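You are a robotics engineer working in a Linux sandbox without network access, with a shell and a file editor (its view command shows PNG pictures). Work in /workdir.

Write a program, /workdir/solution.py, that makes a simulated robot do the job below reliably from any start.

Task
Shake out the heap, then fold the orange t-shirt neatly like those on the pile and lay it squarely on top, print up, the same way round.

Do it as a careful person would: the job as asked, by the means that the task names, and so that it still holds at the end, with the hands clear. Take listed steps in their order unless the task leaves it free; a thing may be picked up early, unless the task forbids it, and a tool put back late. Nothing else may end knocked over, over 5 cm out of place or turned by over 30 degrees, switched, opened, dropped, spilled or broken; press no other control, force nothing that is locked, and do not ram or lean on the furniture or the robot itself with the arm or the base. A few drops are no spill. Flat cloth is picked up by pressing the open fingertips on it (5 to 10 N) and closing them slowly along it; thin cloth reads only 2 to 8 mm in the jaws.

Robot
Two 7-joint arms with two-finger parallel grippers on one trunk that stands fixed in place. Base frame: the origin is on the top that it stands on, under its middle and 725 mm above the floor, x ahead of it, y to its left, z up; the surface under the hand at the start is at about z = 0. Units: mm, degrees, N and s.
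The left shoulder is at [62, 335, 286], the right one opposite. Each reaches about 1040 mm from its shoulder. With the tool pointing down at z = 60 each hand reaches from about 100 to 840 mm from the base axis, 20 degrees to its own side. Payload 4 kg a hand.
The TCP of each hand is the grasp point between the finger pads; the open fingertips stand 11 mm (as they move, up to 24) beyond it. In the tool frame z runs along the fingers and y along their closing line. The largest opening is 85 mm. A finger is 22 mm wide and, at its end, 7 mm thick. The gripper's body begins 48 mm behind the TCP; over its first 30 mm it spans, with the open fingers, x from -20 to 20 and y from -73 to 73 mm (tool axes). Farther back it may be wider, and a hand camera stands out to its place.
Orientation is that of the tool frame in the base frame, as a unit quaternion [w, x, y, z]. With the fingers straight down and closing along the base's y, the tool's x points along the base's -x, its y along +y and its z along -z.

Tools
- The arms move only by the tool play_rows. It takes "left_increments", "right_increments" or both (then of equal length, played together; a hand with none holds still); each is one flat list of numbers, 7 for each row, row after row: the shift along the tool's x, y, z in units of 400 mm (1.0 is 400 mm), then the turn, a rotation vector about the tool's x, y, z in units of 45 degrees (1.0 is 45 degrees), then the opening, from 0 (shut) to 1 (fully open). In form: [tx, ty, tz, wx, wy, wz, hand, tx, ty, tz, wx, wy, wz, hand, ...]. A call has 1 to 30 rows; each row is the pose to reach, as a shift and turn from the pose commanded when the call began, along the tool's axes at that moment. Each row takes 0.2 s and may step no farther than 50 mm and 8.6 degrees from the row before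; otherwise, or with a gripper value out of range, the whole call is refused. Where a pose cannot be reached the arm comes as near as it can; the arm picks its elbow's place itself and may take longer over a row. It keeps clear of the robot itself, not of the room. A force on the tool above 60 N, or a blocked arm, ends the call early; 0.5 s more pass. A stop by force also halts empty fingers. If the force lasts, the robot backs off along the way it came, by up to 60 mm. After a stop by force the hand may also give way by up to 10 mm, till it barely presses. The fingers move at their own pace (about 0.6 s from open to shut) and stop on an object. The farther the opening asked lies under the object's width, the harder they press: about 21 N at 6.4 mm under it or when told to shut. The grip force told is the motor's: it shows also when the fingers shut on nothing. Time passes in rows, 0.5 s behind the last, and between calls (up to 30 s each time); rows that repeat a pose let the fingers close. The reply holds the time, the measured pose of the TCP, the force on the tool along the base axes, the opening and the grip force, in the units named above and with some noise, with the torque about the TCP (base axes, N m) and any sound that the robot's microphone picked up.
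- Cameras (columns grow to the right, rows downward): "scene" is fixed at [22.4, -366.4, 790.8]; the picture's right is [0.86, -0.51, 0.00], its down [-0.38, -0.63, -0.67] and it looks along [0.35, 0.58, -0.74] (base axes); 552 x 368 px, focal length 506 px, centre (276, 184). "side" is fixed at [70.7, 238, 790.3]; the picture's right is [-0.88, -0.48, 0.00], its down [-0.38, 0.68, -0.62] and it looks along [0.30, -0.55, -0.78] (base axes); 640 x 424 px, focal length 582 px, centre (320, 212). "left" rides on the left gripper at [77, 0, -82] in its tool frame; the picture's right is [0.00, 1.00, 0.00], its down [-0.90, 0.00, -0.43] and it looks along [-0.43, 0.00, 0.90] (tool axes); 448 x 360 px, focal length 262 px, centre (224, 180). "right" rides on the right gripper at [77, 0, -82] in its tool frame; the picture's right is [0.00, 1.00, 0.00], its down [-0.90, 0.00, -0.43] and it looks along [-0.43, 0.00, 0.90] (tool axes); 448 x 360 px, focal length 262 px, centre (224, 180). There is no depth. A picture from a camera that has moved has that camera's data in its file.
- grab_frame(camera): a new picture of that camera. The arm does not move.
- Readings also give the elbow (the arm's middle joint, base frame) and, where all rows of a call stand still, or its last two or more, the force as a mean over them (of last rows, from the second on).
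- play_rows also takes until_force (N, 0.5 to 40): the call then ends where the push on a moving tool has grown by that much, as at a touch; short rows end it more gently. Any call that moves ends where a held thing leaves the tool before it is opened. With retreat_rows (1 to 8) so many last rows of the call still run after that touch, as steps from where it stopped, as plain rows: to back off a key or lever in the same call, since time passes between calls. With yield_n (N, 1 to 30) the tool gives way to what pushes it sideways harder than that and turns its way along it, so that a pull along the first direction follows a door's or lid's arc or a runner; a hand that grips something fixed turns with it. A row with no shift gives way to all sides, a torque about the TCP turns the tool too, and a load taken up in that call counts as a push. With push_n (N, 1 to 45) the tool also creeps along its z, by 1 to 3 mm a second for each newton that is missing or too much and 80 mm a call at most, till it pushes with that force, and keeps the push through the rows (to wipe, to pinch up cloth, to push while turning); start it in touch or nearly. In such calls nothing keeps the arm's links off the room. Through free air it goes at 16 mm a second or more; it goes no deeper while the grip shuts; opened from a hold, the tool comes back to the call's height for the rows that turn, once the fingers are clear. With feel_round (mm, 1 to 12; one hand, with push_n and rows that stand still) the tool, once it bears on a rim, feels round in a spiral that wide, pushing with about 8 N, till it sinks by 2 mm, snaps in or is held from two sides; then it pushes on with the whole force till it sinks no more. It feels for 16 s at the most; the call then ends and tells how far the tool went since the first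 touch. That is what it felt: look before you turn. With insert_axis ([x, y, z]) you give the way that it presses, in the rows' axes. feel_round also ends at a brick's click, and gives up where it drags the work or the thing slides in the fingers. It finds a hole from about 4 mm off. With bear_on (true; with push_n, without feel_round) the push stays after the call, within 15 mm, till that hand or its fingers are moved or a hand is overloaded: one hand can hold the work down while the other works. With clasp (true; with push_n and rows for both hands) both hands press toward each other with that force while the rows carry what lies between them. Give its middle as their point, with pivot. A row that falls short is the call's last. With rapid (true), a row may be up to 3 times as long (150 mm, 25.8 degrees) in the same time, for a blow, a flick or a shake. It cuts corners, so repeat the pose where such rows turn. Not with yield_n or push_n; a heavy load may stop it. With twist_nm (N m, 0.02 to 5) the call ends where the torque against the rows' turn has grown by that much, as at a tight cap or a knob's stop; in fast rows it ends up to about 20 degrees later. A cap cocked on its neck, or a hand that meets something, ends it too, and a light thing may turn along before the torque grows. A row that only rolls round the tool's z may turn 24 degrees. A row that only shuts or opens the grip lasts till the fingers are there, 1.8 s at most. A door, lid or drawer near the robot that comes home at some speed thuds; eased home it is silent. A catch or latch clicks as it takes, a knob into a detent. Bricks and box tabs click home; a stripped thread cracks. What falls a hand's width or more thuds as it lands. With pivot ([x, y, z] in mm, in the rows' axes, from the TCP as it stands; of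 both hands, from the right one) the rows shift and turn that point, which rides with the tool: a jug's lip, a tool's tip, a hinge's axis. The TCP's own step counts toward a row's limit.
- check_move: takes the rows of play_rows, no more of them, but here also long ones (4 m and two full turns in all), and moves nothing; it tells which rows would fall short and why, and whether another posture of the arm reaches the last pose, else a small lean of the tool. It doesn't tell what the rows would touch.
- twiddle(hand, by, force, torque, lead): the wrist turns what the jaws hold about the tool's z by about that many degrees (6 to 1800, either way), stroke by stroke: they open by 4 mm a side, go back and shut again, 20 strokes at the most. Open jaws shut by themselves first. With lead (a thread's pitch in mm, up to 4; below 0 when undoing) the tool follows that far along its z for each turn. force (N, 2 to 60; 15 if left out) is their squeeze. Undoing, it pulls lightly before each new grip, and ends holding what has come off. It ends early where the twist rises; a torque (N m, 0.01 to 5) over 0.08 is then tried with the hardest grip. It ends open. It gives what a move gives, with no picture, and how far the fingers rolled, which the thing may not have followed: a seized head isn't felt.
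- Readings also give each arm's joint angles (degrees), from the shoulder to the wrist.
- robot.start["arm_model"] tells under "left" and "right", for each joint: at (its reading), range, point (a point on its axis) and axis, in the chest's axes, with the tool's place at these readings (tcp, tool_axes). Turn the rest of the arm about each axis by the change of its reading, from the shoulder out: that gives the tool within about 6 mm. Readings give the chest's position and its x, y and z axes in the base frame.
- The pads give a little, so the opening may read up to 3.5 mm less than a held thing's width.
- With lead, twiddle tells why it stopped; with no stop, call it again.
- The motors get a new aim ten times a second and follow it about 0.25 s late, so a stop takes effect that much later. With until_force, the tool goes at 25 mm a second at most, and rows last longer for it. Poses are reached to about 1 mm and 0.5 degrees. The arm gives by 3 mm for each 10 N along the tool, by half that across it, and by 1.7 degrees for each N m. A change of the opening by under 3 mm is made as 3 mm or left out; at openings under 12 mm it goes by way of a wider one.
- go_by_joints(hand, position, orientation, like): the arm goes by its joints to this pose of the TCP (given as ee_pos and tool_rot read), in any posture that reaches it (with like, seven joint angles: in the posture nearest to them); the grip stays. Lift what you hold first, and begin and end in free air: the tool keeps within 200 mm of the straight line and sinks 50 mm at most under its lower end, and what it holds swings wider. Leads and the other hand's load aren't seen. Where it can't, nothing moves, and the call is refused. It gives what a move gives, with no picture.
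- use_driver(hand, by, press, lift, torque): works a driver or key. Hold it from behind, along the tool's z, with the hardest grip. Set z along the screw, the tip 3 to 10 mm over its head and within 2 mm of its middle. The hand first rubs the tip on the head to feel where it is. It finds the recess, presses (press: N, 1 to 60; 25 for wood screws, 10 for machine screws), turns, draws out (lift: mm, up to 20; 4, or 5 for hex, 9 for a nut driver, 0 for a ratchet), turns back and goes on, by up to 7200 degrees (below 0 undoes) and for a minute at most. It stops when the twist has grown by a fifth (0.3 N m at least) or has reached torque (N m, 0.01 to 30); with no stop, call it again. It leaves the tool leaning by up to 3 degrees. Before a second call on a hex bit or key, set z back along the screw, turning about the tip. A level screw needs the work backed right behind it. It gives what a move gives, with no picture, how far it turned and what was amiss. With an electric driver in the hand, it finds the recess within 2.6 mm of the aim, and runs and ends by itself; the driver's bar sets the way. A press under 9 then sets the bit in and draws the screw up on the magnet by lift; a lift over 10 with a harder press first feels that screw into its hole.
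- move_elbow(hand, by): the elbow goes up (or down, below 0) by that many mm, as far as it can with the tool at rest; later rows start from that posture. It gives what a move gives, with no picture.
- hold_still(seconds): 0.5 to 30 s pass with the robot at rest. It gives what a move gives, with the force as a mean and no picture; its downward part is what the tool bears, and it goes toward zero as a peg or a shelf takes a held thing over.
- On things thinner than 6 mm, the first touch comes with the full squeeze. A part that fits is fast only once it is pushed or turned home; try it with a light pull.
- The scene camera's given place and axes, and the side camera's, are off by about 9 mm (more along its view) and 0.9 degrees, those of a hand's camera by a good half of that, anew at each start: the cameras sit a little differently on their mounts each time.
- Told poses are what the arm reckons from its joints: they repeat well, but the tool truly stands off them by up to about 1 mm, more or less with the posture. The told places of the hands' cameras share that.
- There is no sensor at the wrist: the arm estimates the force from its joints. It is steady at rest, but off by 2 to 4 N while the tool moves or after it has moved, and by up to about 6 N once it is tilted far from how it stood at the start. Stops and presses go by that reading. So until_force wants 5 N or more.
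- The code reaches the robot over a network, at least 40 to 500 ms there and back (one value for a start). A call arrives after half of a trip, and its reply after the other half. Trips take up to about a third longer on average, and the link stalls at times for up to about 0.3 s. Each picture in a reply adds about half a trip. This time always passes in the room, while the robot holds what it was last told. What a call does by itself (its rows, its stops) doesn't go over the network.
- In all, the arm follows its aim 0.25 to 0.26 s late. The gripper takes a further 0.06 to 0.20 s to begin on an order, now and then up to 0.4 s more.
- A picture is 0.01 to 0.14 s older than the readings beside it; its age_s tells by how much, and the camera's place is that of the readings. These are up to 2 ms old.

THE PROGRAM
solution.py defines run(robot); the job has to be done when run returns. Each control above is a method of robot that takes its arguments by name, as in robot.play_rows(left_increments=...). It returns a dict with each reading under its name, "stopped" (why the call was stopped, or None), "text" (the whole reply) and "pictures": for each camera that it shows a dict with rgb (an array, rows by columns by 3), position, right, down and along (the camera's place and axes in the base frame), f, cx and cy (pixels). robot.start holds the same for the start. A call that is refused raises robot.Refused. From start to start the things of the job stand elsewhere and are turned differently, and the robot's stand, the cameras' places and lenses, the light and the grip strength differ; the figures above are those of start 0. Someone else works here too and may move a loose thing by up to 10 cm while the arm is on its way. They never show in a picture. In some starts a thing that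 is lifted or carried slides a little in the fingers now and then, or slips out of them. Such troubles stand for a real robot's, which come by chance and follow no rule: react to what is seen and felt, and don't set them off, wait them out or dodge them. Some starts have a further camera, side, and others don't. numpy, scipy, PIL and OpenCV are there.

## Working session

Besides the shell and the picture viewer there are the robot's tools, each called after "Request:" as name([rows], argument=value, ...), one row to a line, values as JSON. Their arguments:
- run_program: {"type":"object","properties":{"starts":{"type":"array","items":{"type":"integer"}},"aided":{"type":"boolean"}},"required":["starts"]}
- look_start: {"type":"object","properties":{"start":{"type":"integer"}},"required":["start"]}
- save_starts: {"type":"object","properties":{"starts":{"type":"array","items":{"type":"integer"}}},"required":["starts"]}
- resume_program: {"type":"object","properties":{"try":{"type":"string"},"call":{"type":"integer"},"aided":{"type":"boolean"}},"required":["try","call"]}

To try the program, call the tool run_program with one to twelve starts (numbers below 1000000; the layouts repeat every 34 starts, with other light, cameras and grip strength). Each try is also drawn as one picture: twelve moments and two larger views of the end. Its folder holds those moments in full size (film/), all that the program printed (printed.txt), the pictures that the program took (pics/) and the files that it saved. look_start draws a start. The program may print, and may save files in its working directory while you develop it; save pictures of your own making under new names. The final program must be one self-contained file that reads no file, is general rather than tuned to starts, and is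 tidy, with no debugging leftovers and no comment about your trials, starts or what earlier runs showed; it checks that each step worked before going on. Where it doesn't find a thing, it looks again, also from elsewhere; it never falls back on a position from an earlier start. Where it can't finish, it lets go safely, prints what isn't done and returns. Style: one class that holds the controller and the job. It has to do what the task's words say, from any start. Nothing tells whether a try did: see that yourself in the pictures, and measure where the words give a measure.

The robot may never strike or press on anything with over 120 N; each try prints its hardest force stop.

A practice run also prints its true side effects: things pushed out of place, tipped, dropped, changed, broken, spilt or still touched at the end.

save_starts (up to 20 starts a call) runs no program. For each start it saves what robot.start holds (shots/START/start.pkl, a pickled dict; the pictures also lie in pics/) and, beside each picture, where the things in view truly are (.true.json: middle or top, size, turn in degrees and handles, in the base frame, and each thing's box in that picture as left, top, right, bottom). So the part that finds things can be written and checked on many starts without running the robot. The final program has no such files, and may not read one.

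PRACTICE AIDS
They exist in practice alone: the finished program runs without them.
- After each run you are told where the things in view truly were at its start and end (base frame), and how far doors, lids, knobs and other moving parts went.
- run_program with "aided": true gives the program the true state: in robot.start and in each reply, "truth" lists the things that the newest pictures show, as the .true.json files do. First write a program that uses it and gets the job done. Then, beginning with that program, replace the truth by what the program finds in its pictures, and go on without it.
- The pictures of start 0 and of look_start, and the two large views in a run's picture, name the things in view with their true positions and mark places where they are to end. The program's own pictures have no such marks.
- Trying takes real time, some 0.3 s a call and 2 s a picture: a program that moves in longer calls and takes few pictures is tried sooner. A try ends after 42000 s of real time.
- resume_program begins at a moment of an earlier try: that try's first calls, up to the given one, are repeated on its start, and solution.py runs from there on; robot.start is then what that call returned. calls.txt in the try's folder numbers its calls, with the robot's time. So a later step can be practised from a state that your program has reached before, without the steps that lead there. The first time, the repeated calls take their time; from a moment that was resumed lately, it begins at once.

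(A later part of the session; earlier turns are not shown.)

```bash
cd /workdir; wc -l dev/*.py; sed -n 1,420p dev/main.py
```

```text
    14 dev/cls.py
    18 dev/colours.py
   250 dev/core.py
   258 dev/core2.py
    12 dev/cv.py
     9 dev/ed.py
    16 dev/hv.py
    24 dev/kin.py
    64 dev/lib.py
   124 dev/lib2.py
    10 dev/list.py
    15 dev/list2.py
    15 dev/list3.py
  1052 dev/main.py
  1015 dev/main_009.py
    44 dev/mock.py
    56 dev/mock2.py
    12 dev/mont.py
    32 dev/mos.py
    31 dev/ortho.py
    13 dev/pick.py
    59 dev/place.py
    29 dev/scat.py
    28 dev/stages.py
    14 dev/t_kin.py
    12 dev/tile.py
    21 dev/tv.py
     8 dev/variants.py
    46 dev/wall.py
    27 dev/why.py
    81 dev/wrap.py
    15 dev/wv.py
  3424 total
"""Shakes out a crumpled t-shirt, folds it like those on the pile and lays it on top of them.

Lengths are in mm and angles in degrees, in the base frame. A pose of a hand is
[x, y, z, yaw, lean x, lean y, opening], a way is a list of poses. A frame on the table is
(origin, heading), with y along the heading and x to the right of it; a shirt's frame has its
origin in the middle of the hem and heads for the collar.
"""
from itertools import permutations, product

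import cv2
import numpy as np
from scipy import ndimage
from scipy.spatial.transform import Rotation

HANDS = ("left", "right")
SIDE = {"left": 1, "right": -1}
OPEN, AJAR = 85.0, 26.0
FINGERTIP = 24.0
UPPER_ARM, FOREARM, HAND = 421.0, 314.0, 309.5
CAMERA = np.array([77.0, 0.0, -82.0])
# Balls (x, y, z, radius) that cover the hand, in the tool frame; RADII adds those of the arm.
HAND_BALLS = np.array([
    [0, 0, -12, 14], [0, 46, -58, 24], [0, -46, -58, 24], [0, 0, -100, 42], [80, 0, -85, 28],
    [-45, 0, -125, 24], [48, 24, -175, 30], [48, -24, -175, 30], [0, 0, -170, 46],
    [0, 0, -240, 46], [0, 0, -310, 52]], float)
RADII = np.r_[HAND_BALLS[:, 3], 45, 45, 55, 50, 50]
CLEARANCE = 22.0
SILL_FROM_END = 680.0
PILE_RIM = 8.0
RAISED = np.array([0, 0, 70.0, 0, 0, 0, 0])

UNSEEN, OTHER, MAT, WOOD, CLOTH = range(5)
CELL = 2.5
GRID = np.stack(np.meshgrid(np.arange(-350, 950, CELL), np.arange(-950, 650, CELL), indexing="ij"), -1)

# The outline of half a t-shirt, in widths and lengths of the folded one.
PATTERN = np.array([(0, 0), (0.85, 0), (0.85, 1.12), (1.0, 1.12), (1.08, 1.3), (0.95, 1.62), (0.3, 1.88), (0, 1.88)])

# How a hand may stand during a gesture: least, most and best value and the cost of a degree off it, for
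# the half turn of the hand, its yaw, and its pitch and lean at the pinch, aloft and at the release.
FOLDING = np.array([(0, 1, 0.5, 0), (-25, 25, 0, 0.15), (-35, 35, 0, 0.06), (-3, 2, 0, 0.5), (-50, 50, 0, 0.02),
                    (-40, 45, 5, 0.02), (-45, 45, 0, 0.05), (-25, 45, 30, 0.08)]).T
HANGING = np.array([(0, 1, 0.5, 0), (-25, 25, 0, 0.15), (-35, 35, 0, 0.06), (-3, 2, 0, 0.5), (-60, 60, 0, 0.03),
                    (-65, 65, 0, 0.02), (-45, 45, 0, 0.04), (-45, 45, 20, 0.04)]).T
CARRYING = np.array([(0, 1, 0.5, 0), (-20, 20, 0, 0.15), (-30, 30, 0, 0.1), (-3, 2, 0, 0.5), (-80, 80, 0, 0.015),
                     (-60, 70, 15, 0.015), (-55, 55, 0, 0.05), (10, 60, 45, 0.1)]).T

CUFF_INSET, CUFF_SPAN = 24, 420
HEM_DRAG, HEM_DROP, HEM_SHAKE, FLIP = 70, 0, False, True
INSET, SLEEVE_INSET, FOLD_LIFT, OVERSHOOT, EDGE_TIP, PRESS = 28, 28, 0.7, 8, 3, 7
HALF_INSET, HALF_TIP, HALF_SKEW = 32, 9, 0
CARRY_INSET, CARRY_TIP, CARRY_SKEW, CARRY_DRAG, CARRY_LANDING = 38, 17, 0, 12, 20


def unit(angle):
    return np.stack([np.cos(np.radians(angle)), np.sin(np.radians(angle))], -1)


def bearing(v):
    return np.degrees(np.arctan2(v[..., 1], v[..., 0]))


def wrap(angle):
    return (angle + 180) % 360 - 180


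def left_of(v):
    return np.stack([-v[..., 1], v[..., 0]], -1)


def norm(v):
    return np.sqrt((v * v).sum(-1))


def over(x):
    return np.maximum(x, 0)


def dear(want):
    """What a want of margin costs."""
    return want + want ** 2 / 12


def acos(x):
    return np.degrees(np.arccos(np.clip(x, -1, 1)))


def world(frame, points):
    return frame[0] + np.asarray(points) @ unit(frame[1] + np.array([-90, 0]))


def local(frame, points):
    return (points - frame[0]) @ unit(frame[1] + np.array([-90, 0])).T


def lookup(chart, points):
    index = np.clip(np.round((points - GRID[0, 0]) / CELL).astype(int), 0, np.array(chart.shape) - 1)
    return chart[index[..., 0], index[..., 1]]


def attitude(poses):
    """The tool's axes at these poses, as the columns of rotation matrices."""
    flat = poses.reshape(-1, 7)
    zero = np.zeros(len(flat))
    lean = Rotation.from_rotvec(np.c_[-flat[:, 5], flat[:, 4], zero], degrees=True)
    yaw = Rotation.from_rotvec(np.c_[zero, zero, flat[:, 3]], degrees=True)
    return ((lean * yaw).as_matrix() * [-1, 1, -1]).reshape(*poses.shape[:-1], 3, 3)


def as_pose(place, axes, opening):
    lean = unit(bearing(-axes[:, 2])) * acos(-axes[2, 2])
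    upright = Rotation.from_rotvec([lean[1], -lean[0], 0], degrees=True).apply(-axes[:, 0])
    return np.r_[place, bearing(upright), lean, opening]


def drawn_back(poses, by):
    """These poses, moved back along the fingers."""
    poses = np.array(poses, float)
    poses[..., :3] -= by * attitude(poses)[..., 2]
    return poses


def gesture(path, tilts):
    """Ways of a hand, one for each row of tilts, whose fingertips follow a path, with approach and retreat.

    The path's rows are x, y, z, the bearing of the closing line, the stage (0 at the pinch,
    1 aloft, 2 at the release), the opening and by how much the outer finger is tipped down.
    """
    closing = unit(path[:, 3])
    blend = over(1 - np.abs(path[:, 4] - np.arange(3)[:, None]))
    ways = np.zeros((len(tilts), len(path), 7))
    ways[..., :3], ways[..., 6] = path[:, :3], path[:, 5]
    ways[..., 3] = path[:, 3] + 90 + 180 * np.round(tilts[:, :1]) + tilts[:, 1:2]
    pitch, lean = tilts[:, 2::2] @ blend, tilts[:, 3::2] @ blend - path[:, 6]
    ways[..., 4:6] = pitch[..., None] * left_of(closing) + lean[..., None] * closing
    ways = drawn_back(ways, FINGERTIP)
    before, after = drawn_back(ways[:, :1], 45), drawn_back(ways[:, -1:], 40)
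    after[..., 6] = AJAR
    return np.concatenate([before + RAISED, before, ways, after, after + RAISED], 1)


def between(ways, step, turn):
    """These ways with poses put in, so that all move together in steps no longer than those given."""
    legs = np.diff(ways, axis=-2)
    lean, yaw = norm(legs[..., 4:6]), np.abs(legs[..., 3])
    need = np.maximum(norm(legs[..., :3]) / step, (np.hypot(yaw, lean) + 0.3 * np.minimum(yaw, lean)) / turn)
    counts = np.ceil(need.max(tuple(range(need.ndim - 1)))).clip(1).astype(int)
    poses = [ways[..., k, :] + legs[..., k, :] * (i + 1) / n for k, n in enumerate(counts) for i in range(n)]
    return np.stack([ways[..., 0, :]] + poses, -2)


def classify(picture):
    """What each pixel shows, told by its colour."""
    rgb = cv2.GaussianBlur(picture["rgb"].astype(np.float32) / 255, (0, 0), 0.9)
    light, red, yellow = cv2.split(cv2.cvtColor(rgb, cv2.COLOR_RGB2Lab))
    warmth = np.hypot(red, yellow) / (light + 16)
    cloth = (red > np.interp(light, [20, 40, 60, 70, 78, 85], [10.5, 14.5, 17.5, 15.5, 11.5, 7])) & (yellow > red)
    if (cloth & (red > 20)).any():
        # Where sunlight saturates the red channel, only the other two tell the cloth from wood.
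        spread = rgb[..., 1] - rgb[..., 2]
        glaring = spread > max(0.87 * np.percentile(spread[cloth & (red > 20)], 90), 0.24)
        cloth = np.where((rgb[..., 0] > 0.95) & (light > 78), glaring, cloth)
    mat = (red < -3) & (red < -0.3 * yellow) & (light > 12) & (light < 80)
    wood = (warmth > 0.15) & (yellow > 8) & ~cloth & ~mat
    if wood.any():
        wood &= warmth > 0.65 * np.percentile(warmth[wood], 70)
    return np.select([cloth, mat, wood], [CLOTH, MAT, WOOD], OTHER).astype(np.uint8)


def flatten(picture, height):
    """What the picture shows at each cell of the grid, taken to lie at this height."""
    ray = np.dstack([GRID, np.full(GRID.shape[:2], height)]) - picture["position"]
    scale = picture["f"] / np.maximum(ray @ picture["along"], 1.0)
    column = ray @ picture["right"] * scale + picture["cx"] - 0.5
    row = ray @ picture["down"] * scale + picture["cy"] - 0.5
    return cv2.remap(classify(picture), column.astype(np.float32), row.astype(np.float32), cv2.INTER_NEAREST)


def mosaic(pictures, height):
    """One chart of several pictures; each cell comes from the steepest view that isn't hidden."""
    charts = np.array([flatten(p, height) for p in pictures])
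    doubt = np.array([norm(GRID - np.array(p["position"][:2])) for p in pictures])
    doubt += 2000 * (charts == OTHER) + 4000 * (charts == UNSEEN)
    return np.take_along_axis(charts, doubt.argmin(0)[None], 0)[0]


def patches(mask, least_area):
    """The connected parts of a mask, with their holes filled, the largest first."""
    labels, _ = ndimage.label(ndimage.binary_opening(mask, iterations=2))
    areas = np.bincount(labels.ravel())[1:] * CELL ** 2
    return [ndimage.binary_fill_holes(labels == k + 1) for k in np.argsort(-areas) if areas[k] > least_area]


def print_on(chart, patch):
    """The points of the print on this patch of cloth, or None."""
    found = patches(patch & (chart != CLOTH) & (chart != WOOD), 2500)
    return GRID[found[0]] if found else None


class ShirtFolder:
    """Drives both arms, reads the cameras and does the job."""

    def __init__(self, robot):
        self.robot, self.now = robot, robot.start
        chest, axes = np.array(self.now["chest position"]), np.array(self.now["chest axes"])
        self.arm, self.shoulder = {}, {}
        for hand in HANDS:
            model = self.now["arm_model"][hand]
            axis, point = np.array(model["axis"]) @ axes, np.array(model["point"]) @ axes + chest
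            axis /= norm(axis)[:, None]
            self.arm[hand] = dict(
                at=np.array(model["at"]), range=np.array(model["range"]), point=point, axis=axis,
                cross=np.cross(np.eye(3), axis[:, None]), tcp=np.array(model["tcp"]) @ axes + chest,
                tool=(np.array(model["tool_axes"]) @ axes).T)
            self.shoulder[hand] = np.r_[point[0, :2], point[1, 2]]
        self.opening = {hand: OPEN for hand in HANDS}
        self.random = np.random.default_rng(0)
        self.wall = self.space = self.mat = None
        self.sill = -np.inf
        self.things = np.full(GRID.shape[:2], 1000.0)
        self.pile = self.pile_size = self.pile_top = self.pile_print = None
        self.cloth, self.print_up = None, False

    # ---- readings

    def joints(self, hand):
        return np.array(self.now[hand + "_joint angles"], float)

    def rotation(self, hand):
        return Rotation.from_quat(np.roll(self.now[hand + "_tool_rot"], -1))

    def pose(self, hand):
        return as_pose(self.now[hand + "_ee_pos"], self.rotation(hand).as_matrix(), self.opening[hand])

    def holds(self, hands):
        return all(self.now[hand + "_grip_width"] > 0.5 for hand in hands)

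    def picture(self, hand):
        return self.robot.grab_frame(camera=hand)["pictures"][hand]

    # ---- the model of the arms

    def chain(self, hand, q):
        """The tool's place and axes, and each joint's point and axis, at the joint angles q."""
        arm = self.arm[hand]
        turns = np.moveaxis(np.radians(q - arm["at"]), -1, 0)[..., None, None]
        rot, shift = np.broadcast_to(np.eye(3), q.shape[:-1] + (3, 3)), np.zeros(3)
        points, axes = [], []
        for point, axis, cross, turn in zip(arm["point"], arm["axis"], arm["cross"], turns):
            points.append(rot @ point + shift)
            axes.append(rot @ axis)
            rot = rot @ (np.eye(3) + np.sin(turn) * cross + (1 - np.cos(turn)) * (cross @ cross))
            shift = points[-1] - rot @ point
        return rot @ arm["tcp"] + shift, rot @ arm["tool"], np.stack(points, -2), np.stack(axes, -2)

    def follow(self, hand, q, place, goal):
        """The joint angles nearest to q that bring the tool to a pose close by."""
        for _ in range(2):
            tcp, tool, points, axes = self.chain(hand, q)
            error = np.concatenate([(place - tcp) / 1000, np.cross(tool, goal, axis=-2).sum(-1) / 2], -1)
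            effect = np.concatenate([np.cross(axes, (tcp[..., None, :] - points) / 1000), axes], -1)
            step = effect @ np.linalg.solve(np.swapaxes(effect, -1, -2) @ effect + 1e-4 * np.eye(6), error[..., None])
            q = q + np.clip(np.degrees(step[..., 0]), -30, 30)
        return q

    def solve(self, hand, poses):
        """The joint angles for these poses with the elbow up."""
        goal = attitude(poses)
        wrist = poses[..., :3] - HAND * goal[..., 2] - self.shoulder[hand]
        far = np.clip(norm(wrist), 200, UPPER_ARM + FOREARM - 5)
        q = np.zeros(poses.shape)
        q[..., 0] = -SIDE[hand] * bearing(wrist)
        q[..., 1] = acos(wrist[..., 2] / norm(wrist))
        q[..., 1] -= acos((UPPER_ARM ** 2 + far ** 2 - FOREARM ** 2) / (2 * UPPER_ARM * far))
        q[..., 3] = 180 - acos((UPPER_ARM ** 2 + FOREARM ** 2 - far ** 2) / (2 * UPPER_ARM * FOREARM))
        rest = np.swapaxes(self.chain(hand, q)[1], -1, -2) @ goal
        q[..., 4] = SIDE[hand] * bearing(-rest[..., :2, 2])
        q[..., 5] = acos(rest[..., 2, 2])
        q[..., 6] = -SIDE[hand] * bearing(rest[..., 2, :2])
        return self.follow(hand, q, poses[..., :3], goal)

    def track(self, hand, q, ways):
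        """The joint angles along these ways, as the arm takes them from q."""
        goals, angles = attitude(ways), []
        for k in range(ways.shape[-2]):
            q = self.follow(hand, q, ways[..., k, :3], goals[..., k, :, :])
            angles.append(q)
        return np.stack(angles, -2)

    def balls(self, hand, q):
        tcp, tool, points, _ = self.chain(hand, q)
        elbow, wrist = points[..., 3, :], points[..., 5, :]
        links = [wrist + (elbow - wrist) * t for t in (1 / 3, 2 / 3, 1)]
        links += [elbow + (self.shoulder[hand] - elbow) * t for t in (1 / 3, 2 / 3)]
        gripper = tcp[..., None, :] + HAND_BALLS[:, :3] @ np.swapaxes(tool, -1, -2)
        return np.concatenate([gripper, np.stack(links, -2)], -2)

    def room(self, hand, balls):
        """How far an arm's balls keep from the wall and its sill, the robot's stand and the table's things."""
        x, y, z = np.moveaxis(balls, -1, 0)
        along, wall = np.moveaxis(-local(self.wall, balls[..., :2]), -1, 0)
        sill = np.sqrt(over(wall - 62) ** 2 + over(np.abs(z - 185) - 20) ** 2 + over(self.sill - along) ** 2)
        foot = np.sqrt(over(np.abs(x + 25) - 65) ** 2 + y ** 2 + over(z - 100) ** 2) - 32
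        mast = np.hypot(np.hypot(x + 0.3 * over(z - 110), y), over(z - 900)) - 22
        gap = np.minimum.reduce([wall, sill, foot, mast]) - RADII
        for side, shoulder in self.shoulder.items():
            n = len(HAND_BALLS) if side == hand else len(RADII)
            base = np.hypot(norm(balls[..., :n, :2] - shoulder[:2]), over(z[..., :n] - shoulder[2]))
            gap[..., :n] = np.minimum(gap[..., :n], base - 55 - RADII[:n])
        below = np.minimum(z, np.hypot(lookup(self.things, balls[..., :2]), over(z - 45))) + 15 - RADII
        return np.minimum(gap.min(-1), below[..., 1:].min(-1))

    @staticmethod
    def apart(a, b):
        square = (a * a).sum(-1)[..., :, None] + (b * b).sum(-1)[..., None, :] - 2 * a @ np.swapaxes(b, -1, -2)
        return (np.sqrt(over(square)) - RADII[:, None] - RADII).min((-1, -2))

    def ease(self, hand, q):
        """The least margin of each posture, in clearance or its worth in joint travel, and its balls."""
        low, high = self.arm[hand]["range"].T
        balls = self.balls(hand, q)
        travel = np.minimum(q - low, high - q) * [3, 3, 3, 7, 3, 4, 3]
        margins = [travel.min(-1), 2 * (q[..., 3] - 12), 14 + np.abs(q[..., 5])]
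        return np.minimum.reduce(margins + [self.room(hand, balls)]), balls

    # ---- planning

    def rate(self, hand, ways, bias):
        """The best of these ways for one arm: their numbers, want of margin, cost and balls."""
        poses = between(ways, 120, 30)
        q = self.track(hand, self.solve(hand, ways[:, 0]), poses)
        ease, balls = self.ease(hand, q)
        miss = norm(self.chain(hand, q)[0] - poses[..., :3]).max(1)
        jump = np.abs(np.diff(q, axis=1)).max((1, 2), initial=0)
        want = np.maximum.reduce([over(CLEARANCE - ease.min(1)), miss - 3, (jump - 55) / 2])
        cost = dear(want) + bias + 0.03 * over(50 - ease.min(1))
        best = np.argsort(cost)[:50]
        return best, want[best], cost[best], balls[best]

    def rests(self, hand):
        """Places where a hand may wait while the other works."""
        poses = np.array([np.r_[self.shoulder[hand][:2] + far * unit(angle), 360, angle + 180, 0, 0, OPEN]
                          for far in (300, 420) for angle in range(-120, 121, 20)])
        return poses[:, None], 0.02 * np.abs(self.solve(hand, poses) - self.joints(hand)).max(1)

    def pair(self, left, right):
        """Of two arms' rated ways, the pair that fits best: its cost, want of margin and the ways' numbers."""
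        moments = np.linspace(0, 1, max(left[3].shape[1], right[3].shape[1]))
        balls = [b[:, np.round(moments * (b.shape[1] - 1)).astype(int)] for b in (left[3], right[3])]
        alone = left[2][:, None] + right[2]
        best = (np.inf,)
        for chunk in np.array_split(np.argsort(alone, axis=None), alone.size // 60 + 1)[:12]:
            i, j = np.unravel_index(chunk, alone.shape)
            if alone[i[0], j[0]] >= best[0]:
                break
            clash = over(CLEARANCE - self.apart(balls[0][i], balls[1][j]).min(-1))
            cost = alone[i, j] + dear(clash)
            k = cost.argmin()
            want = max(left[1][i[k]], right[1][j[k]], clash[k])
            best = min(best, (cost[k], want, left[0][i[k]], right[0][j[k]]))
        return best

    def choose(self, options):
        """From (ways, bias) for one hand or both, the ways that fit best together; an idle hand gets a rest."""
        options = {hand: options.get(hand) or self.rests(hand) for hand in HANDS}
        numbers = self.pair(*(self.rate(hand, *options[hand]) for hand in HANDS))[2:]
        return {hand: options[hand][0][k] for hand, k in zip(HANDS, numbers)}

    def fit(self, paths, style, rounds, enough=0):
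        """Searches the hands' tilts for these paths (hand -> path): gives the cost, want of margin and ways."""
        least, most, best, weight = style
        tilts, ways, rated = {}, {}, {}
        for hand in HANDS:
            if hand in paths:
                tilts[hand] = best + (self.random.uniform(least, most, (64, 8)) - best) * self.random.uniform(0.3, 1, (64, 1))
            else:
                ways[hand], bias = self.rests(hand)
                rated[hand] = self.rate(hand, ways[hand], bias)
        for k in range(rounds):
            for hand, path in paths.items():
                ways[hand] = gesture(path, tilts[hand])
                rated[hand] = self.rate(hand, ways[hand], np.abs(tilts[hand] - best) @ weight)
            cost, want, *numbers = self.pair(rated["left"], rated["right"])
            if want < enough or want > 110 - 20 * min(k, 3):
                break
            for hand in paths:
                parents = tilts[hand][np.r_[[numbers[HANDS.index(hand)]] * 40, np.repeat(rated[hand][0][:8], 3)]]
                change = self.random.normal(0, 0.25 * 0.75 ** k, parents.shape) * (self.random.random(parents.shape) < 0.5)
                change[0] = 0
                tilts[hand] = np.clip(parents + change * (most - least), least, most)
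        return cost, want, {hand: ways[hand][k] for hand, k in zip(HANDS, numbers)}

    def share(self, paths, style, rough=False):
        """Gives one or two paths to the hands that do them best: the cost, want of margin, ways and hands."""
        orders = sorted(permutations(HANDS, len(paths)), key=lambda hands: sum(
            norm(path[:, :2] - self.shoulder[hand][:2]).mean() for hand, path in zip(hands, paths)))
        best = (np.inf,)
        for k, hands in enumerate(orders * (1 if rough else 12)):
            found = self.fit(dict(zip(hands, paths)), style, *((4, 2) if rough else (8,)))
            best = min(best, (*found, hands), key=lambda item: item[0])
            if best[1] < (8 if rough else k - 3):
                break
        return best

    def margin(self, tracks):
        """The least margin while the arms go through these joint angles; near its ends a way may be as tight as they."""
        found = {hand: self.ease(hand, track) for hand, track in tracks.items()}
        done = {hand: np.r_[0, np.cumsum(norm(np.diff(track, axis=0)))] for hand, track in tracks.items()}
        gaps = [(self.apart(found["left"][1], found["right"][1]), done["left"] + done["right"])]
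        for hand in HANDS:
            gaps += [(found[hand][0], done[hand]), (found[hand][1][:, 0, 2] - 135, done[hand])]
        return min(np.min(gap + np.maximum(over(CLEARANCE - gap[0]) * over(1 - gone / 90),
                                           over(CLEARANCE - gap[-1]) * over(1 - (gone[-1] - gone) / 90))) for gap, gone in gaps)

    def route_margin(self, route):
        tracks = {hand: self.joints(hand)[None] for hand in HANDS}
        for leg in route:
            tracks = {hand: np.r_[track, np.linspace(track[-1], leg.get(hand, track[-1]), 20)] for hand, track in tracks.items()}
        return self.margin(tracks)
```

```bash
cd /workdir; sed -n 420,760p dev/main.py
```

```text
    def route(self, ends, detour):
        """Legs (hand -> joint angles) that lead to these postures through free air."""
        plain = [[ends]] + [[{hand: ends[hand]} for hand in order] for order in permutations(ends)]
        best, margin = None, -np.inf
        for attempt in range(3 * detour, 600):
            route = list(plain[attempt % len(plain)])
            for hand in list(self.random.permutation(list(ends)))[:(attempt >= 3) + (attempt % 120 >= 60)]:
                via = self.joints(hand) + (ends[hand] - self.joints(hand)) * self.random.uniform(0.1, 0.9)
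                lift, bend = self.random.uniform(-12, 30), self.random.uniform(70, 115)
                via[:6] = via[0] + self.random.uniform(-50, 40), lift, 0, bend, 0, min(180 - lift - bend, 100)
                last = [hand in leg for leg in route].index(True)
                route.insert(self.random.integers(last + 1), {str(hand): via})
            found = self.route_margin(route)
            if found > margin:
                best, margin = route, found
            if margin > 16:
                break
        if margin < 0:
            raise RuntimeError("the arms find no clear way")
        return best

    # ---- moving

    def play(self, rows, **options):
        """Plays up to 30 poses for each hand in one call; tells whether nothing stopped it."""
        increments = {}
        for hand, poses in rows.items():
            back = self.rotation(hand).inv()
            shift = back.apply(poses[:, :3] - self.pose(hand)[:3]) / 400
            turn = (back * Rotation.from_matrix(attitude(poses))).as_rotvec(degrees=True) / 45
            increments[hand + "_increments"] = np.c_[shift, turn, np.clip(poses[:, 6] / OPEN, 0, 1)].ravel().tolist()
            self.opening[hand] = poses[-1, 6]
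        self.now = self.robot.play_rows(**increments, **options)
        return not self.now["stopped"]

    def from_here(self, ways, step, turn):
        full = np.array([[self.pose(hand), *way] for hand, way in ways.items()])
        full[:, :, 3] = np.unwrap(full[:, :, 3], period=360)
        return between(full, step, turn)[:, 1:]

    def move(self, ways, step=42, **options):
        """Takes the hands along these ways; tells whether nothing stopped them."""
        while True:
            rows = self.from_here(ways, step, 7.8)
            if not self.play(dict(zip(ways, rows[:, :30])), **options):
                return False
            if rows.shape[1] <= 30:
                return True
            ways = dict(zip(ways, rows[:, 30:]))

    def swing(self, hand, q):
        """Goes by the joints to this posture; tells whether the robot would."""
        place, axes = self.chain(hand, q)[:2]
        turn = np.roll(Rotation.from_matrix(axes).as_quat(), 1)
        try:
            self.now = self.robot.go_by_joints(hand=hand, position=place.tolist(), orientation=turn.tolist(), like=q.tolist())
        except self.robot.Refused:
            return False
        return not self.now["stopped"]

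    def glide(self, leg, openings):
        """Takes the arms straight through their joints' angles to these postures; tells whether they got there."""
        here = {hand: self.joints(hand) for hand in HANDS}
        count = 1
        for hand, q in leg.items():
            places, axes = self.chain(hand, np.linspace(here[hand], q, 25))[:2]
            turns = Rotation.from_matrix(axes[1:] @ np.swapaxes(axes[:-1], 1, 2)).magnitude()
            count = max(count, int(24 * max(norm(np.diff(places, axis=0)).max() / 40, np.degrees(turns).max() / 7.2)) + 1)
        ways = {}
        for hand, q in leg.items():
            places, axes = self.chain(hand, np.linspace(here[hand], q, count + 1))[:2]
            ways[hand] = np.array([as_pose(place, tool, openings[hand]) for place, tool in zip(places, axes)])
        tracks = {hand: self.track(hand, q, ways[hand]) if hand in leg else np.tile(q, (count + 1, 1)) for hand, q in here.items()}
        near = all(np.abs(tracks[hand][-1] - q).max() < 35 for hand, q in leg.items())
        if near and self.margin(tracks) > min(self.route_margin([leg]) - 3, 10):
            return self.move({hand: way[1:] for hand, way in ways.items()}, step=46)
        order = max(permutations(leg), key=lambda hands: self.route_margin([{hand: leg[hand]} for hand in hands]))
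        clear = len(leg) == 1 or self.route_margin([{hand: leg[hand]} for hand in order]) > 10
        return clear and all(self.swing(hand, leg[hand]) for hand in order)

    def travel(self, plan):
        """Brings the empty hands, elbows up, to where their ways begin."""
        ends = {hand: self.solve(hand, way[0]) for hand, way in plan.items()}
        openings = {hand: way[0, 6] for hand, way in plan.items()}
        for attempt in range(4):
            if all(self.glide(leg, openings) for leg in self.route(ends, attempt > 0)):
                break
        else:
            raise RuntimeError("the arms can't get to where they are needed")
        for hand, q in ends.items():
            if np.abs(self.joints(hand) - q).max() > 10:
                self.swing(hand, q)
        if any(self.opening[hand] != openings[hand] for hand in plan):
            self.move({hand: way[:1] for hand, way in plan.items()})

    # ---- seeing

    def views(self, hand, target, height):
        """Poses from which the hand's camera looks down on the target, and their bias."""
        yaw, lean = np.array(list(product(range(0, 360, 15), (0, 10, 20, 32, 45)))).T
        poses = np.c_[np.zeros((len(yaw), 3)), yaw, unit(yaw) * lean[:, None], np.full(len(yaw), OPEN)]
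        axes = attitude(poses)
        ray = axes @ [-0.33, 0, 0.944]
        poses[:, :3] = target + ray * height / ray[:, 2:] - axes @ CAMERA
        effort = np.abs(self.solve(hand, poses) - self.joints(hand)).max(1)
        return poses[:, None], 0.03 * effort + 0.2 * np.abs(lean - 20)

    def look_at(self, targets, height):
        """Pictures of these points (hand -> x, y, z) from above."""
        options = {}
        for hand, target in targets.items():
            ways, bias = zip(*(self.views(hand, target, height * share) for share in (1, 0.85)))
            options[hand] = np.concatenate(ways), np.r_[bias[0], bias[1] + 3]
        self.travel(self.choose(options))
        return [self.picture(hand) for hand in targets]

    def find_wall(self, pictures):
        """The wall's foot is the longest line at which the wooden top ends."""
        points, facing = [], []
        for picture in pictures:
            chart = flatten(picture, 0)
            wood, other = (cv2.blur((chart == kind).astype(np.float32), (13, 13)) for kind in (WOOD, OTHER))
            edge = (wood > 0.4) & (other > 0.4)
            points.append(GRID[edge])
            facing.append(bearing(np.stack(np.gradient(other - wood), -1)[edge]))
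        points, facing = np.concatenate(points), np.concatenate(facing)
        best = (300, None, None)
        for angle in range(-90, 91):
            edge = points[np.abs(wrap(facing - angle)) < 20]
            far = edge @ unit(angle)
            votes = np.convolve(np.bincount((far[far > 150] // 5).astype(int), minlength=3), [1, 2, 1], "same")
            if votes.max() > best[0]:
                best = (votes.max(), angle, edge[np.abs(far - 5 * votes.argmax() - 2.5) < 12])
        _, angle, edge = best
        if angle is not None:
            self.wall = (edge.mean(0), angle - np.degrees(np.polyfit(edge @ unit(angle + 90), edge @ unit(angle), 1)[0]))

    def survey(self):
        """Finds the wall, the heap and the pile, and charts where there is room for the shirt."""
        first = self.now["pictures"]
        pictures = [first[hand] for hand in HANDS]
        self.find_wall(pictures)
        if self.wall is None:
            self.find_wall(first.values())
        if self.wall is None:
            raise RuntimeError("the table's far edge isn't to be seen")
        for spots in ([(340, 60), (290, -440)], [(420, -120), (120, -600)], [(300, 300), (480, -480)]):
            spots = np.array(spots, float)
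            spots -= over(local(self.wall, spots)[:, 1:] + 260) * unit(self.wall[1])
            pictures += self.look_at({hand: np.r_[spot, 0] for hand, spot in zip(HANDS, spots)}, 540)
            chart = mosaic(pictures[2:], 25)
            found = [(patch, print_on(chart, patch)) for patch in patches(chart == CLOTH, 12000)]
            found.sort(key=lambda item: 0 if item[1] is None else -len(item[1]))
            if len(found) > 1 and found[0][1] is not None:
                self.find_wall(pictures)
                self.cloth = GRID[found[1][0]]
                self.chart_table(pictures + self.study_pile(GRID[found[0][0]].mean(0)))
                return
        raise RuntimeError("the heap and the pile aren't both to be seen")

    def carrier(self, point):
        return min(HANDS, key=lambda hand: norm(point - self.shoulder[hand][:2]))

    def printed_patch(self, picture, height, near):
        """The points of the printed cloth nearest to a place and those of its print, or None."""
        chart = flatten(picture, height)
        cloth = ndimage.binary_closing(chart == CLOTH, iterations=2)
        found = [(GRID[patch], print_on(chart, patch)) for patch in patches(cloth, 12000)]
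        found = [item for item in found if item[1] is not None]
        return min(found, key=lambda item: norm(item[1].mean(0) - near), default=None)

    def study_pile(self, near):
        """Measures the pile from straight above, its height by the print's parallax; gives the pictures."""
        hand = self.carrier(near)
        for attempt in range(4):
            ways, bias = self.views(hand, np.r_[near, 50], 370 + 40 * attempt)
            aside = np.pad(unit(ways[..., 3] + 90) * 110, ((0, 0), (0, 0), (0, 5)))
            ways = np.concatenate([np.concatenate([ways + sign * aside, ways], 1) for sign in (-1, 1)])
            plan = self.choose({hand: (ways, np.tile(bias, 2))})
            self.travel(plan)
            pictures = [self.picture(hand)]
            self.move({hand: plan[hand][1:]})
            pictures.append(self.picture(hand))
            seen = [self.printed_patch(picture, 0, near) for picture in pictures]
            if any(item is None for item in seen):
                continue
            base = np.array(pictures[0]["position"][:2]) - pictures[1]["position"][:2]
            parallax = (seen[1][1].mean(0) - seen[0][1].mean(0)) @ base / (base @ base)
            self.pile_top = pictures[1]["position"][2] * parallax / (1 + parallax)
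            points, printed = self.printed_patch(pictures[1], self.pile_top, near) or seen[1]
            centre, size, angle = cv2.minAreaRect(points.astype(np.float32))
            heading = angle + 90 * (size[1] > size[0])
            heading += 180 * ((printed.mean(0) - centre) @ unit(heading) > 0)
            self.pile, self.pile_size, self.pile_print = (np.array(centre), heading), np.sort(size) + PILE_RIM, printed
            if norm(near - centre) < 50 and self.pile_top > 5 and len(points) * CELL ** 2 > 0.8 * np.prod(size):
                return pictures
            near = np.array(centre)
        raise RuntimeError("the pile can't be made out")

    def off_pile(self, points):
        return norm(over(np.abs(local(self.pile, points)) - self.pile_size / 2))

    def chart_table(self, pictures):
        """Charts the free top: the mat, the bare wood between it and the wall, and where the heap lies."""
        charts = np.array([flatten(picture, 0) for picture in pictures])
        green = GRID[patches((charts == MAT).any(0), 0)[0]]
        corners = local(self.wall, green)
        hull = cv2.convexHull(np.round((world(self.wall, np.r_[corners, corners * [1, 0]]) - GRID[0, 0]) / CELL).astype(np.int32))
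        table = cv2.fillConvexPoly(np.zeros(GRID.shape[:2], np.uint8), hull[..., ::-1].copy(), 1) > 0
        strip = local(self.wall, GRID)[..., 1] > np.percentile(corners[:, 1], 98) - 10
        free = np.isin(charts, (MAT, CLOTH)).any(0) | (charts == WOOD).any(0) & strip
        free = ndimage.binary_closing(free, np.ones((3, 3)), iterations=4) & (self.off_pile(GRID) > 20) & table
        self.space = CELL * (ndimage.distance_transform_edt(free) - ndimage.distance_transform_edt(~free))
        self.things = CELL * ndimage.distance_transform_edt(free | ~ndimage.binary_erosion(table, iterations=8))
        self.sill = SILL_FROM_END - np.percentile(corners[:, 0], 99.8)
        self.mat = table & ~strip & (self.off_pile(GRID) > 50)

    def see_shirt(self, expected, height=6):
        """Looks at where the shirt should lie and takes its outline; looks again if it isn't all in view."""
        for attempt in range(4):
            middle = expected.mean(0)
            shift = np.array([0, 130.0])
            targets = {hand: np.r_[middle + SIDE[hand] * shift, 0] for hand in HANDS}
            chart = mosaic(self.look_at(targets, 470 + 30 * attempt), height)
            found = patches(((chart == CLOTH) | (chart == WOOD) & self.mat) & (self.off_pile(GRID) > 15), 12000)
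            if found:
                patch = min(found, key=lambda part: norm(GRID[part].mean(0) - middle))
                expected = self.cloth = GRID[patch]
                self.print_up = print_on(chart, patch) is not None
                if not (chart[ndimage.binary_dilation(patch, iterations=3)] == UNSEEN).any():
                    return
        raise RuntimeError("the shirt isn't to be seen")

    def find_hem(self):
        """The frame of a straight edge as long as a hem, with two square corners, and its half length; or None."""
        width = self.pile_size[0]
        best = (0.86, None)
        for heading in range(0, 360, 2):
            x, y = local((np.zeros(2), heading), self.cloth).T
            edge = np.percentile(y, 0.5)
            near = y < edge + 0.7 * width
            low, high = np.percentile(x[near], (1, 99))
            fill = near.sum() * CELL ** 2 / ((high - low) * 0.7 * width) - 0.05 * abs(high - low - 1.66 * width) / width
            if 1.4 * width < high - low < 1.9 * width and fill > best[0]:
                best = (fill, ((world((0, heading), [(low + high) / 2, edge]), heading), (high - low) / 1.96))
        return best[1]

    def sections(self, frame, levels):
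        """Where the shirt begins and ends in x at these values of y."""
        x, y = local(frame, self.cloth).T
        cuts = [x[np.abs(y - level) < 5] for level in levels]
        return np.array([(cut.min(), cut.max()) if len(cut) else (0, 0) for cut in cuts])

    def align(self, frame):
        """The frame set on the middle line of the shirt as it lies, and the shirt's length."""
        y = local(frame, self.cloth)[:, 1]
        levels = y.min() + np.ptp(y) * np.array([0.12, 0.2, 0.3, 0.4, 0.5, 0.88, 0.9, 0.92])
        slope, offset = np.polyfit(levels, self.sections(frame, levels).mean(1), 1)
        frame = (world(frame, [offset, 0]), frame[1] - np.degrees(np.arctan(slope)))
        low, high = np.percentile(local(frame, self.cloth)[:, 1], (0.7, 99.95))
        return (world(frame, [0, low]), frame[1]), high - low

    def lies_flat(self, frame, length):
        cuts = self.sections(frame, length * np.array([0.1, 0.2, 0.3, 0.4, 0.5, 0.75, 0.82])) / self.pile_size[0]
        collar = np.ptp(self.sections(frame, [length - 15])) / self.pile_size[0]
        return length > 1.77 * self.pile_size[1] and collar < 1 and np.abs(cuts).min() > 0.74 and np.abs(cuts[:5]).max() < 0.95

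    def corners(self, frame):
        """Where to pinch the left and the right corner of the cloth's end that is farthest behind this frame."""
        x, y = local(frame, self.cloth).T
        near = y < y.min() + 75
        places = np.percentile(x[near], (2, 98)) + [8, -8]
        return np.array([(at, y[np.abs(x - at) < 6].min()) for at in places])

    # ---- the paths of the fingertips

    @staticmethod
    def laid_out(frame, rows):
        """Rows of a path, given in a frame, in the base frame; what they leave out at the end is zero."""
        rows = np.array([np.r_[row, np.zeros(7 - len(row))] for row in rows])
        rows[:, :2], rows[:, 3] = world(frame, rows[:, :2]), rows[:, 3] + frame[1]
        return rows

    @staticmethod
    def edge_grip(edge, inset, tip, skew=0):
        """The first row of a path that pinches an edge from behind, with the outer finger just off the cloth."""
        x, y = edge + (inset / 2 - 8) * unit(90 + skew)
        return x, y, 9 + (inset / 2 + 12) * np.sin(np.radians(tip)), skew, 0, inset + 10, tip

    @staticmethod
    def joined(pick, lay):
        """One path of two, with the least turn between them."""
        lay[:, 3] = pick[-1, 3] + wrap(lay[:, 3] - pick[-1, 3])
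        return np.r_[pick, lay]

    def shake_paths(self, tips, inset, frame):
        """Two tips of the cloth (left, right) are lifted and drawn apart; the hem comes down on the frame's origin."""
        heap = (tips.mean(0), bearing(tips[0] - tips[1]) + 90)
        near, far = min(norm(tips[0] - tips[1]) / 2 - inset, CUFF_SPAN / 2), CUFF_SPAN / 2
        paths = []
        for side in (1, -1):
            x = side * (norm(tips[0] - tips[1]) / 2 - inset)
            pick = self.laid_out(heap, [(x, 0, 9, 0, 0, 44), (x, 0, 120, 0, 0.4)])
            paths.append(self.joined(pick, self.laid_out(frame, [
                (side * near, 70, 400, 0, 1), (side * far, 70, 400, 0, 1), (side * far, -20, 280, 0, 1),
                (side * far, 110, 155, 0, 1.5), (side * far, 265, 10, 0, 2)])))
        return paths

    def relay_paths(self, hem, edges, inset, frame, flip):
        """The hem is lifted at two edges (x, y); the shirt is laid on the frame, its collar first."""
        length = PATTERN[-1, 1] * self.pile_size[1]
        top, turn = length + HEM_DRAG, 180 * flip
        paths = []
        for edge, side in zip(edges, (1, -1) if flip else (-1, 1)):
            x = side * norm(edges[0] - edges[1]) / 2
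            pick = self.laid_out(hem, [self.edge_grip(edge, inset, EDGE_TIP), (edge[0], edge[1] + 50, 130, 0, 0.4)])
            paths.append(self.joined(pick, self.laid_out(frame, [
                (x, top - 25, length + 10, turn, 1), (x, top - 5 - HEM_DROP / 2, length - 25 - HEM_DROP, turn, 1),
                (x, (top + 20) / 2, length / 2 - 10, turn, 1.4), (x, inset, 7, turn, 2)])))
        return paths

    def fold_path(self, start, end, inset, tip, landing, steps, skew=0):
        """An edge of the cloth is carried in an arc from one place to another."""
        line = ((start + end) / 2, bearing(end - start))
        reach, u = norm(end - start) / 2 - inset, np.linspace(0, 1, steps + 1)[1:]
        along = reach * (u - 0.5 - np.cos(np.pi * u) / 2) + OVERSHOOT * u
        height = 6 + (landing - 6) * u + FOLD_LIFT * reach * over(np.sin(np.pi * u)) ** 0.8
        grip = self.edge_grip(local(line, start), inset, tip, skew)
        x = -inset * np.sin(np.radians(skew))
        return self.laid_out(line, [grip] + [(x, y, z, skew * (1 - 2 * t), 2 * t) for y, z, t in zip(along, height, u)])

    def carry_paths(self, fold, corners, length, inset):
        """The corners behind a fold are lifted; the shirt is laid on the pile the other side up, its fold first."""
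        goal = (world(self.pile, (0, -length / 2)), fold[1] + wrap(self.pile[1] - fold[1]))
        pivot = self.shoulder[self.carrier(self.pile[0])][:2]
        a, b = fold[0] - pivot, goal[0] - pivot
        frames = [(pivot + (norm(a) + t * (norm(b) - norm(a))) * unit(bearing(a) + t * wrap(bearing(b) - bearing(a))),
                   fold[1] + t * (goal[1] - fold[1])) for t in (0.25, 0.5, 0.75)]
        hang, paths = -corners[:, 1].mean() - inset, []
        for corner, side in zip(corners, (-1, 1)):
```

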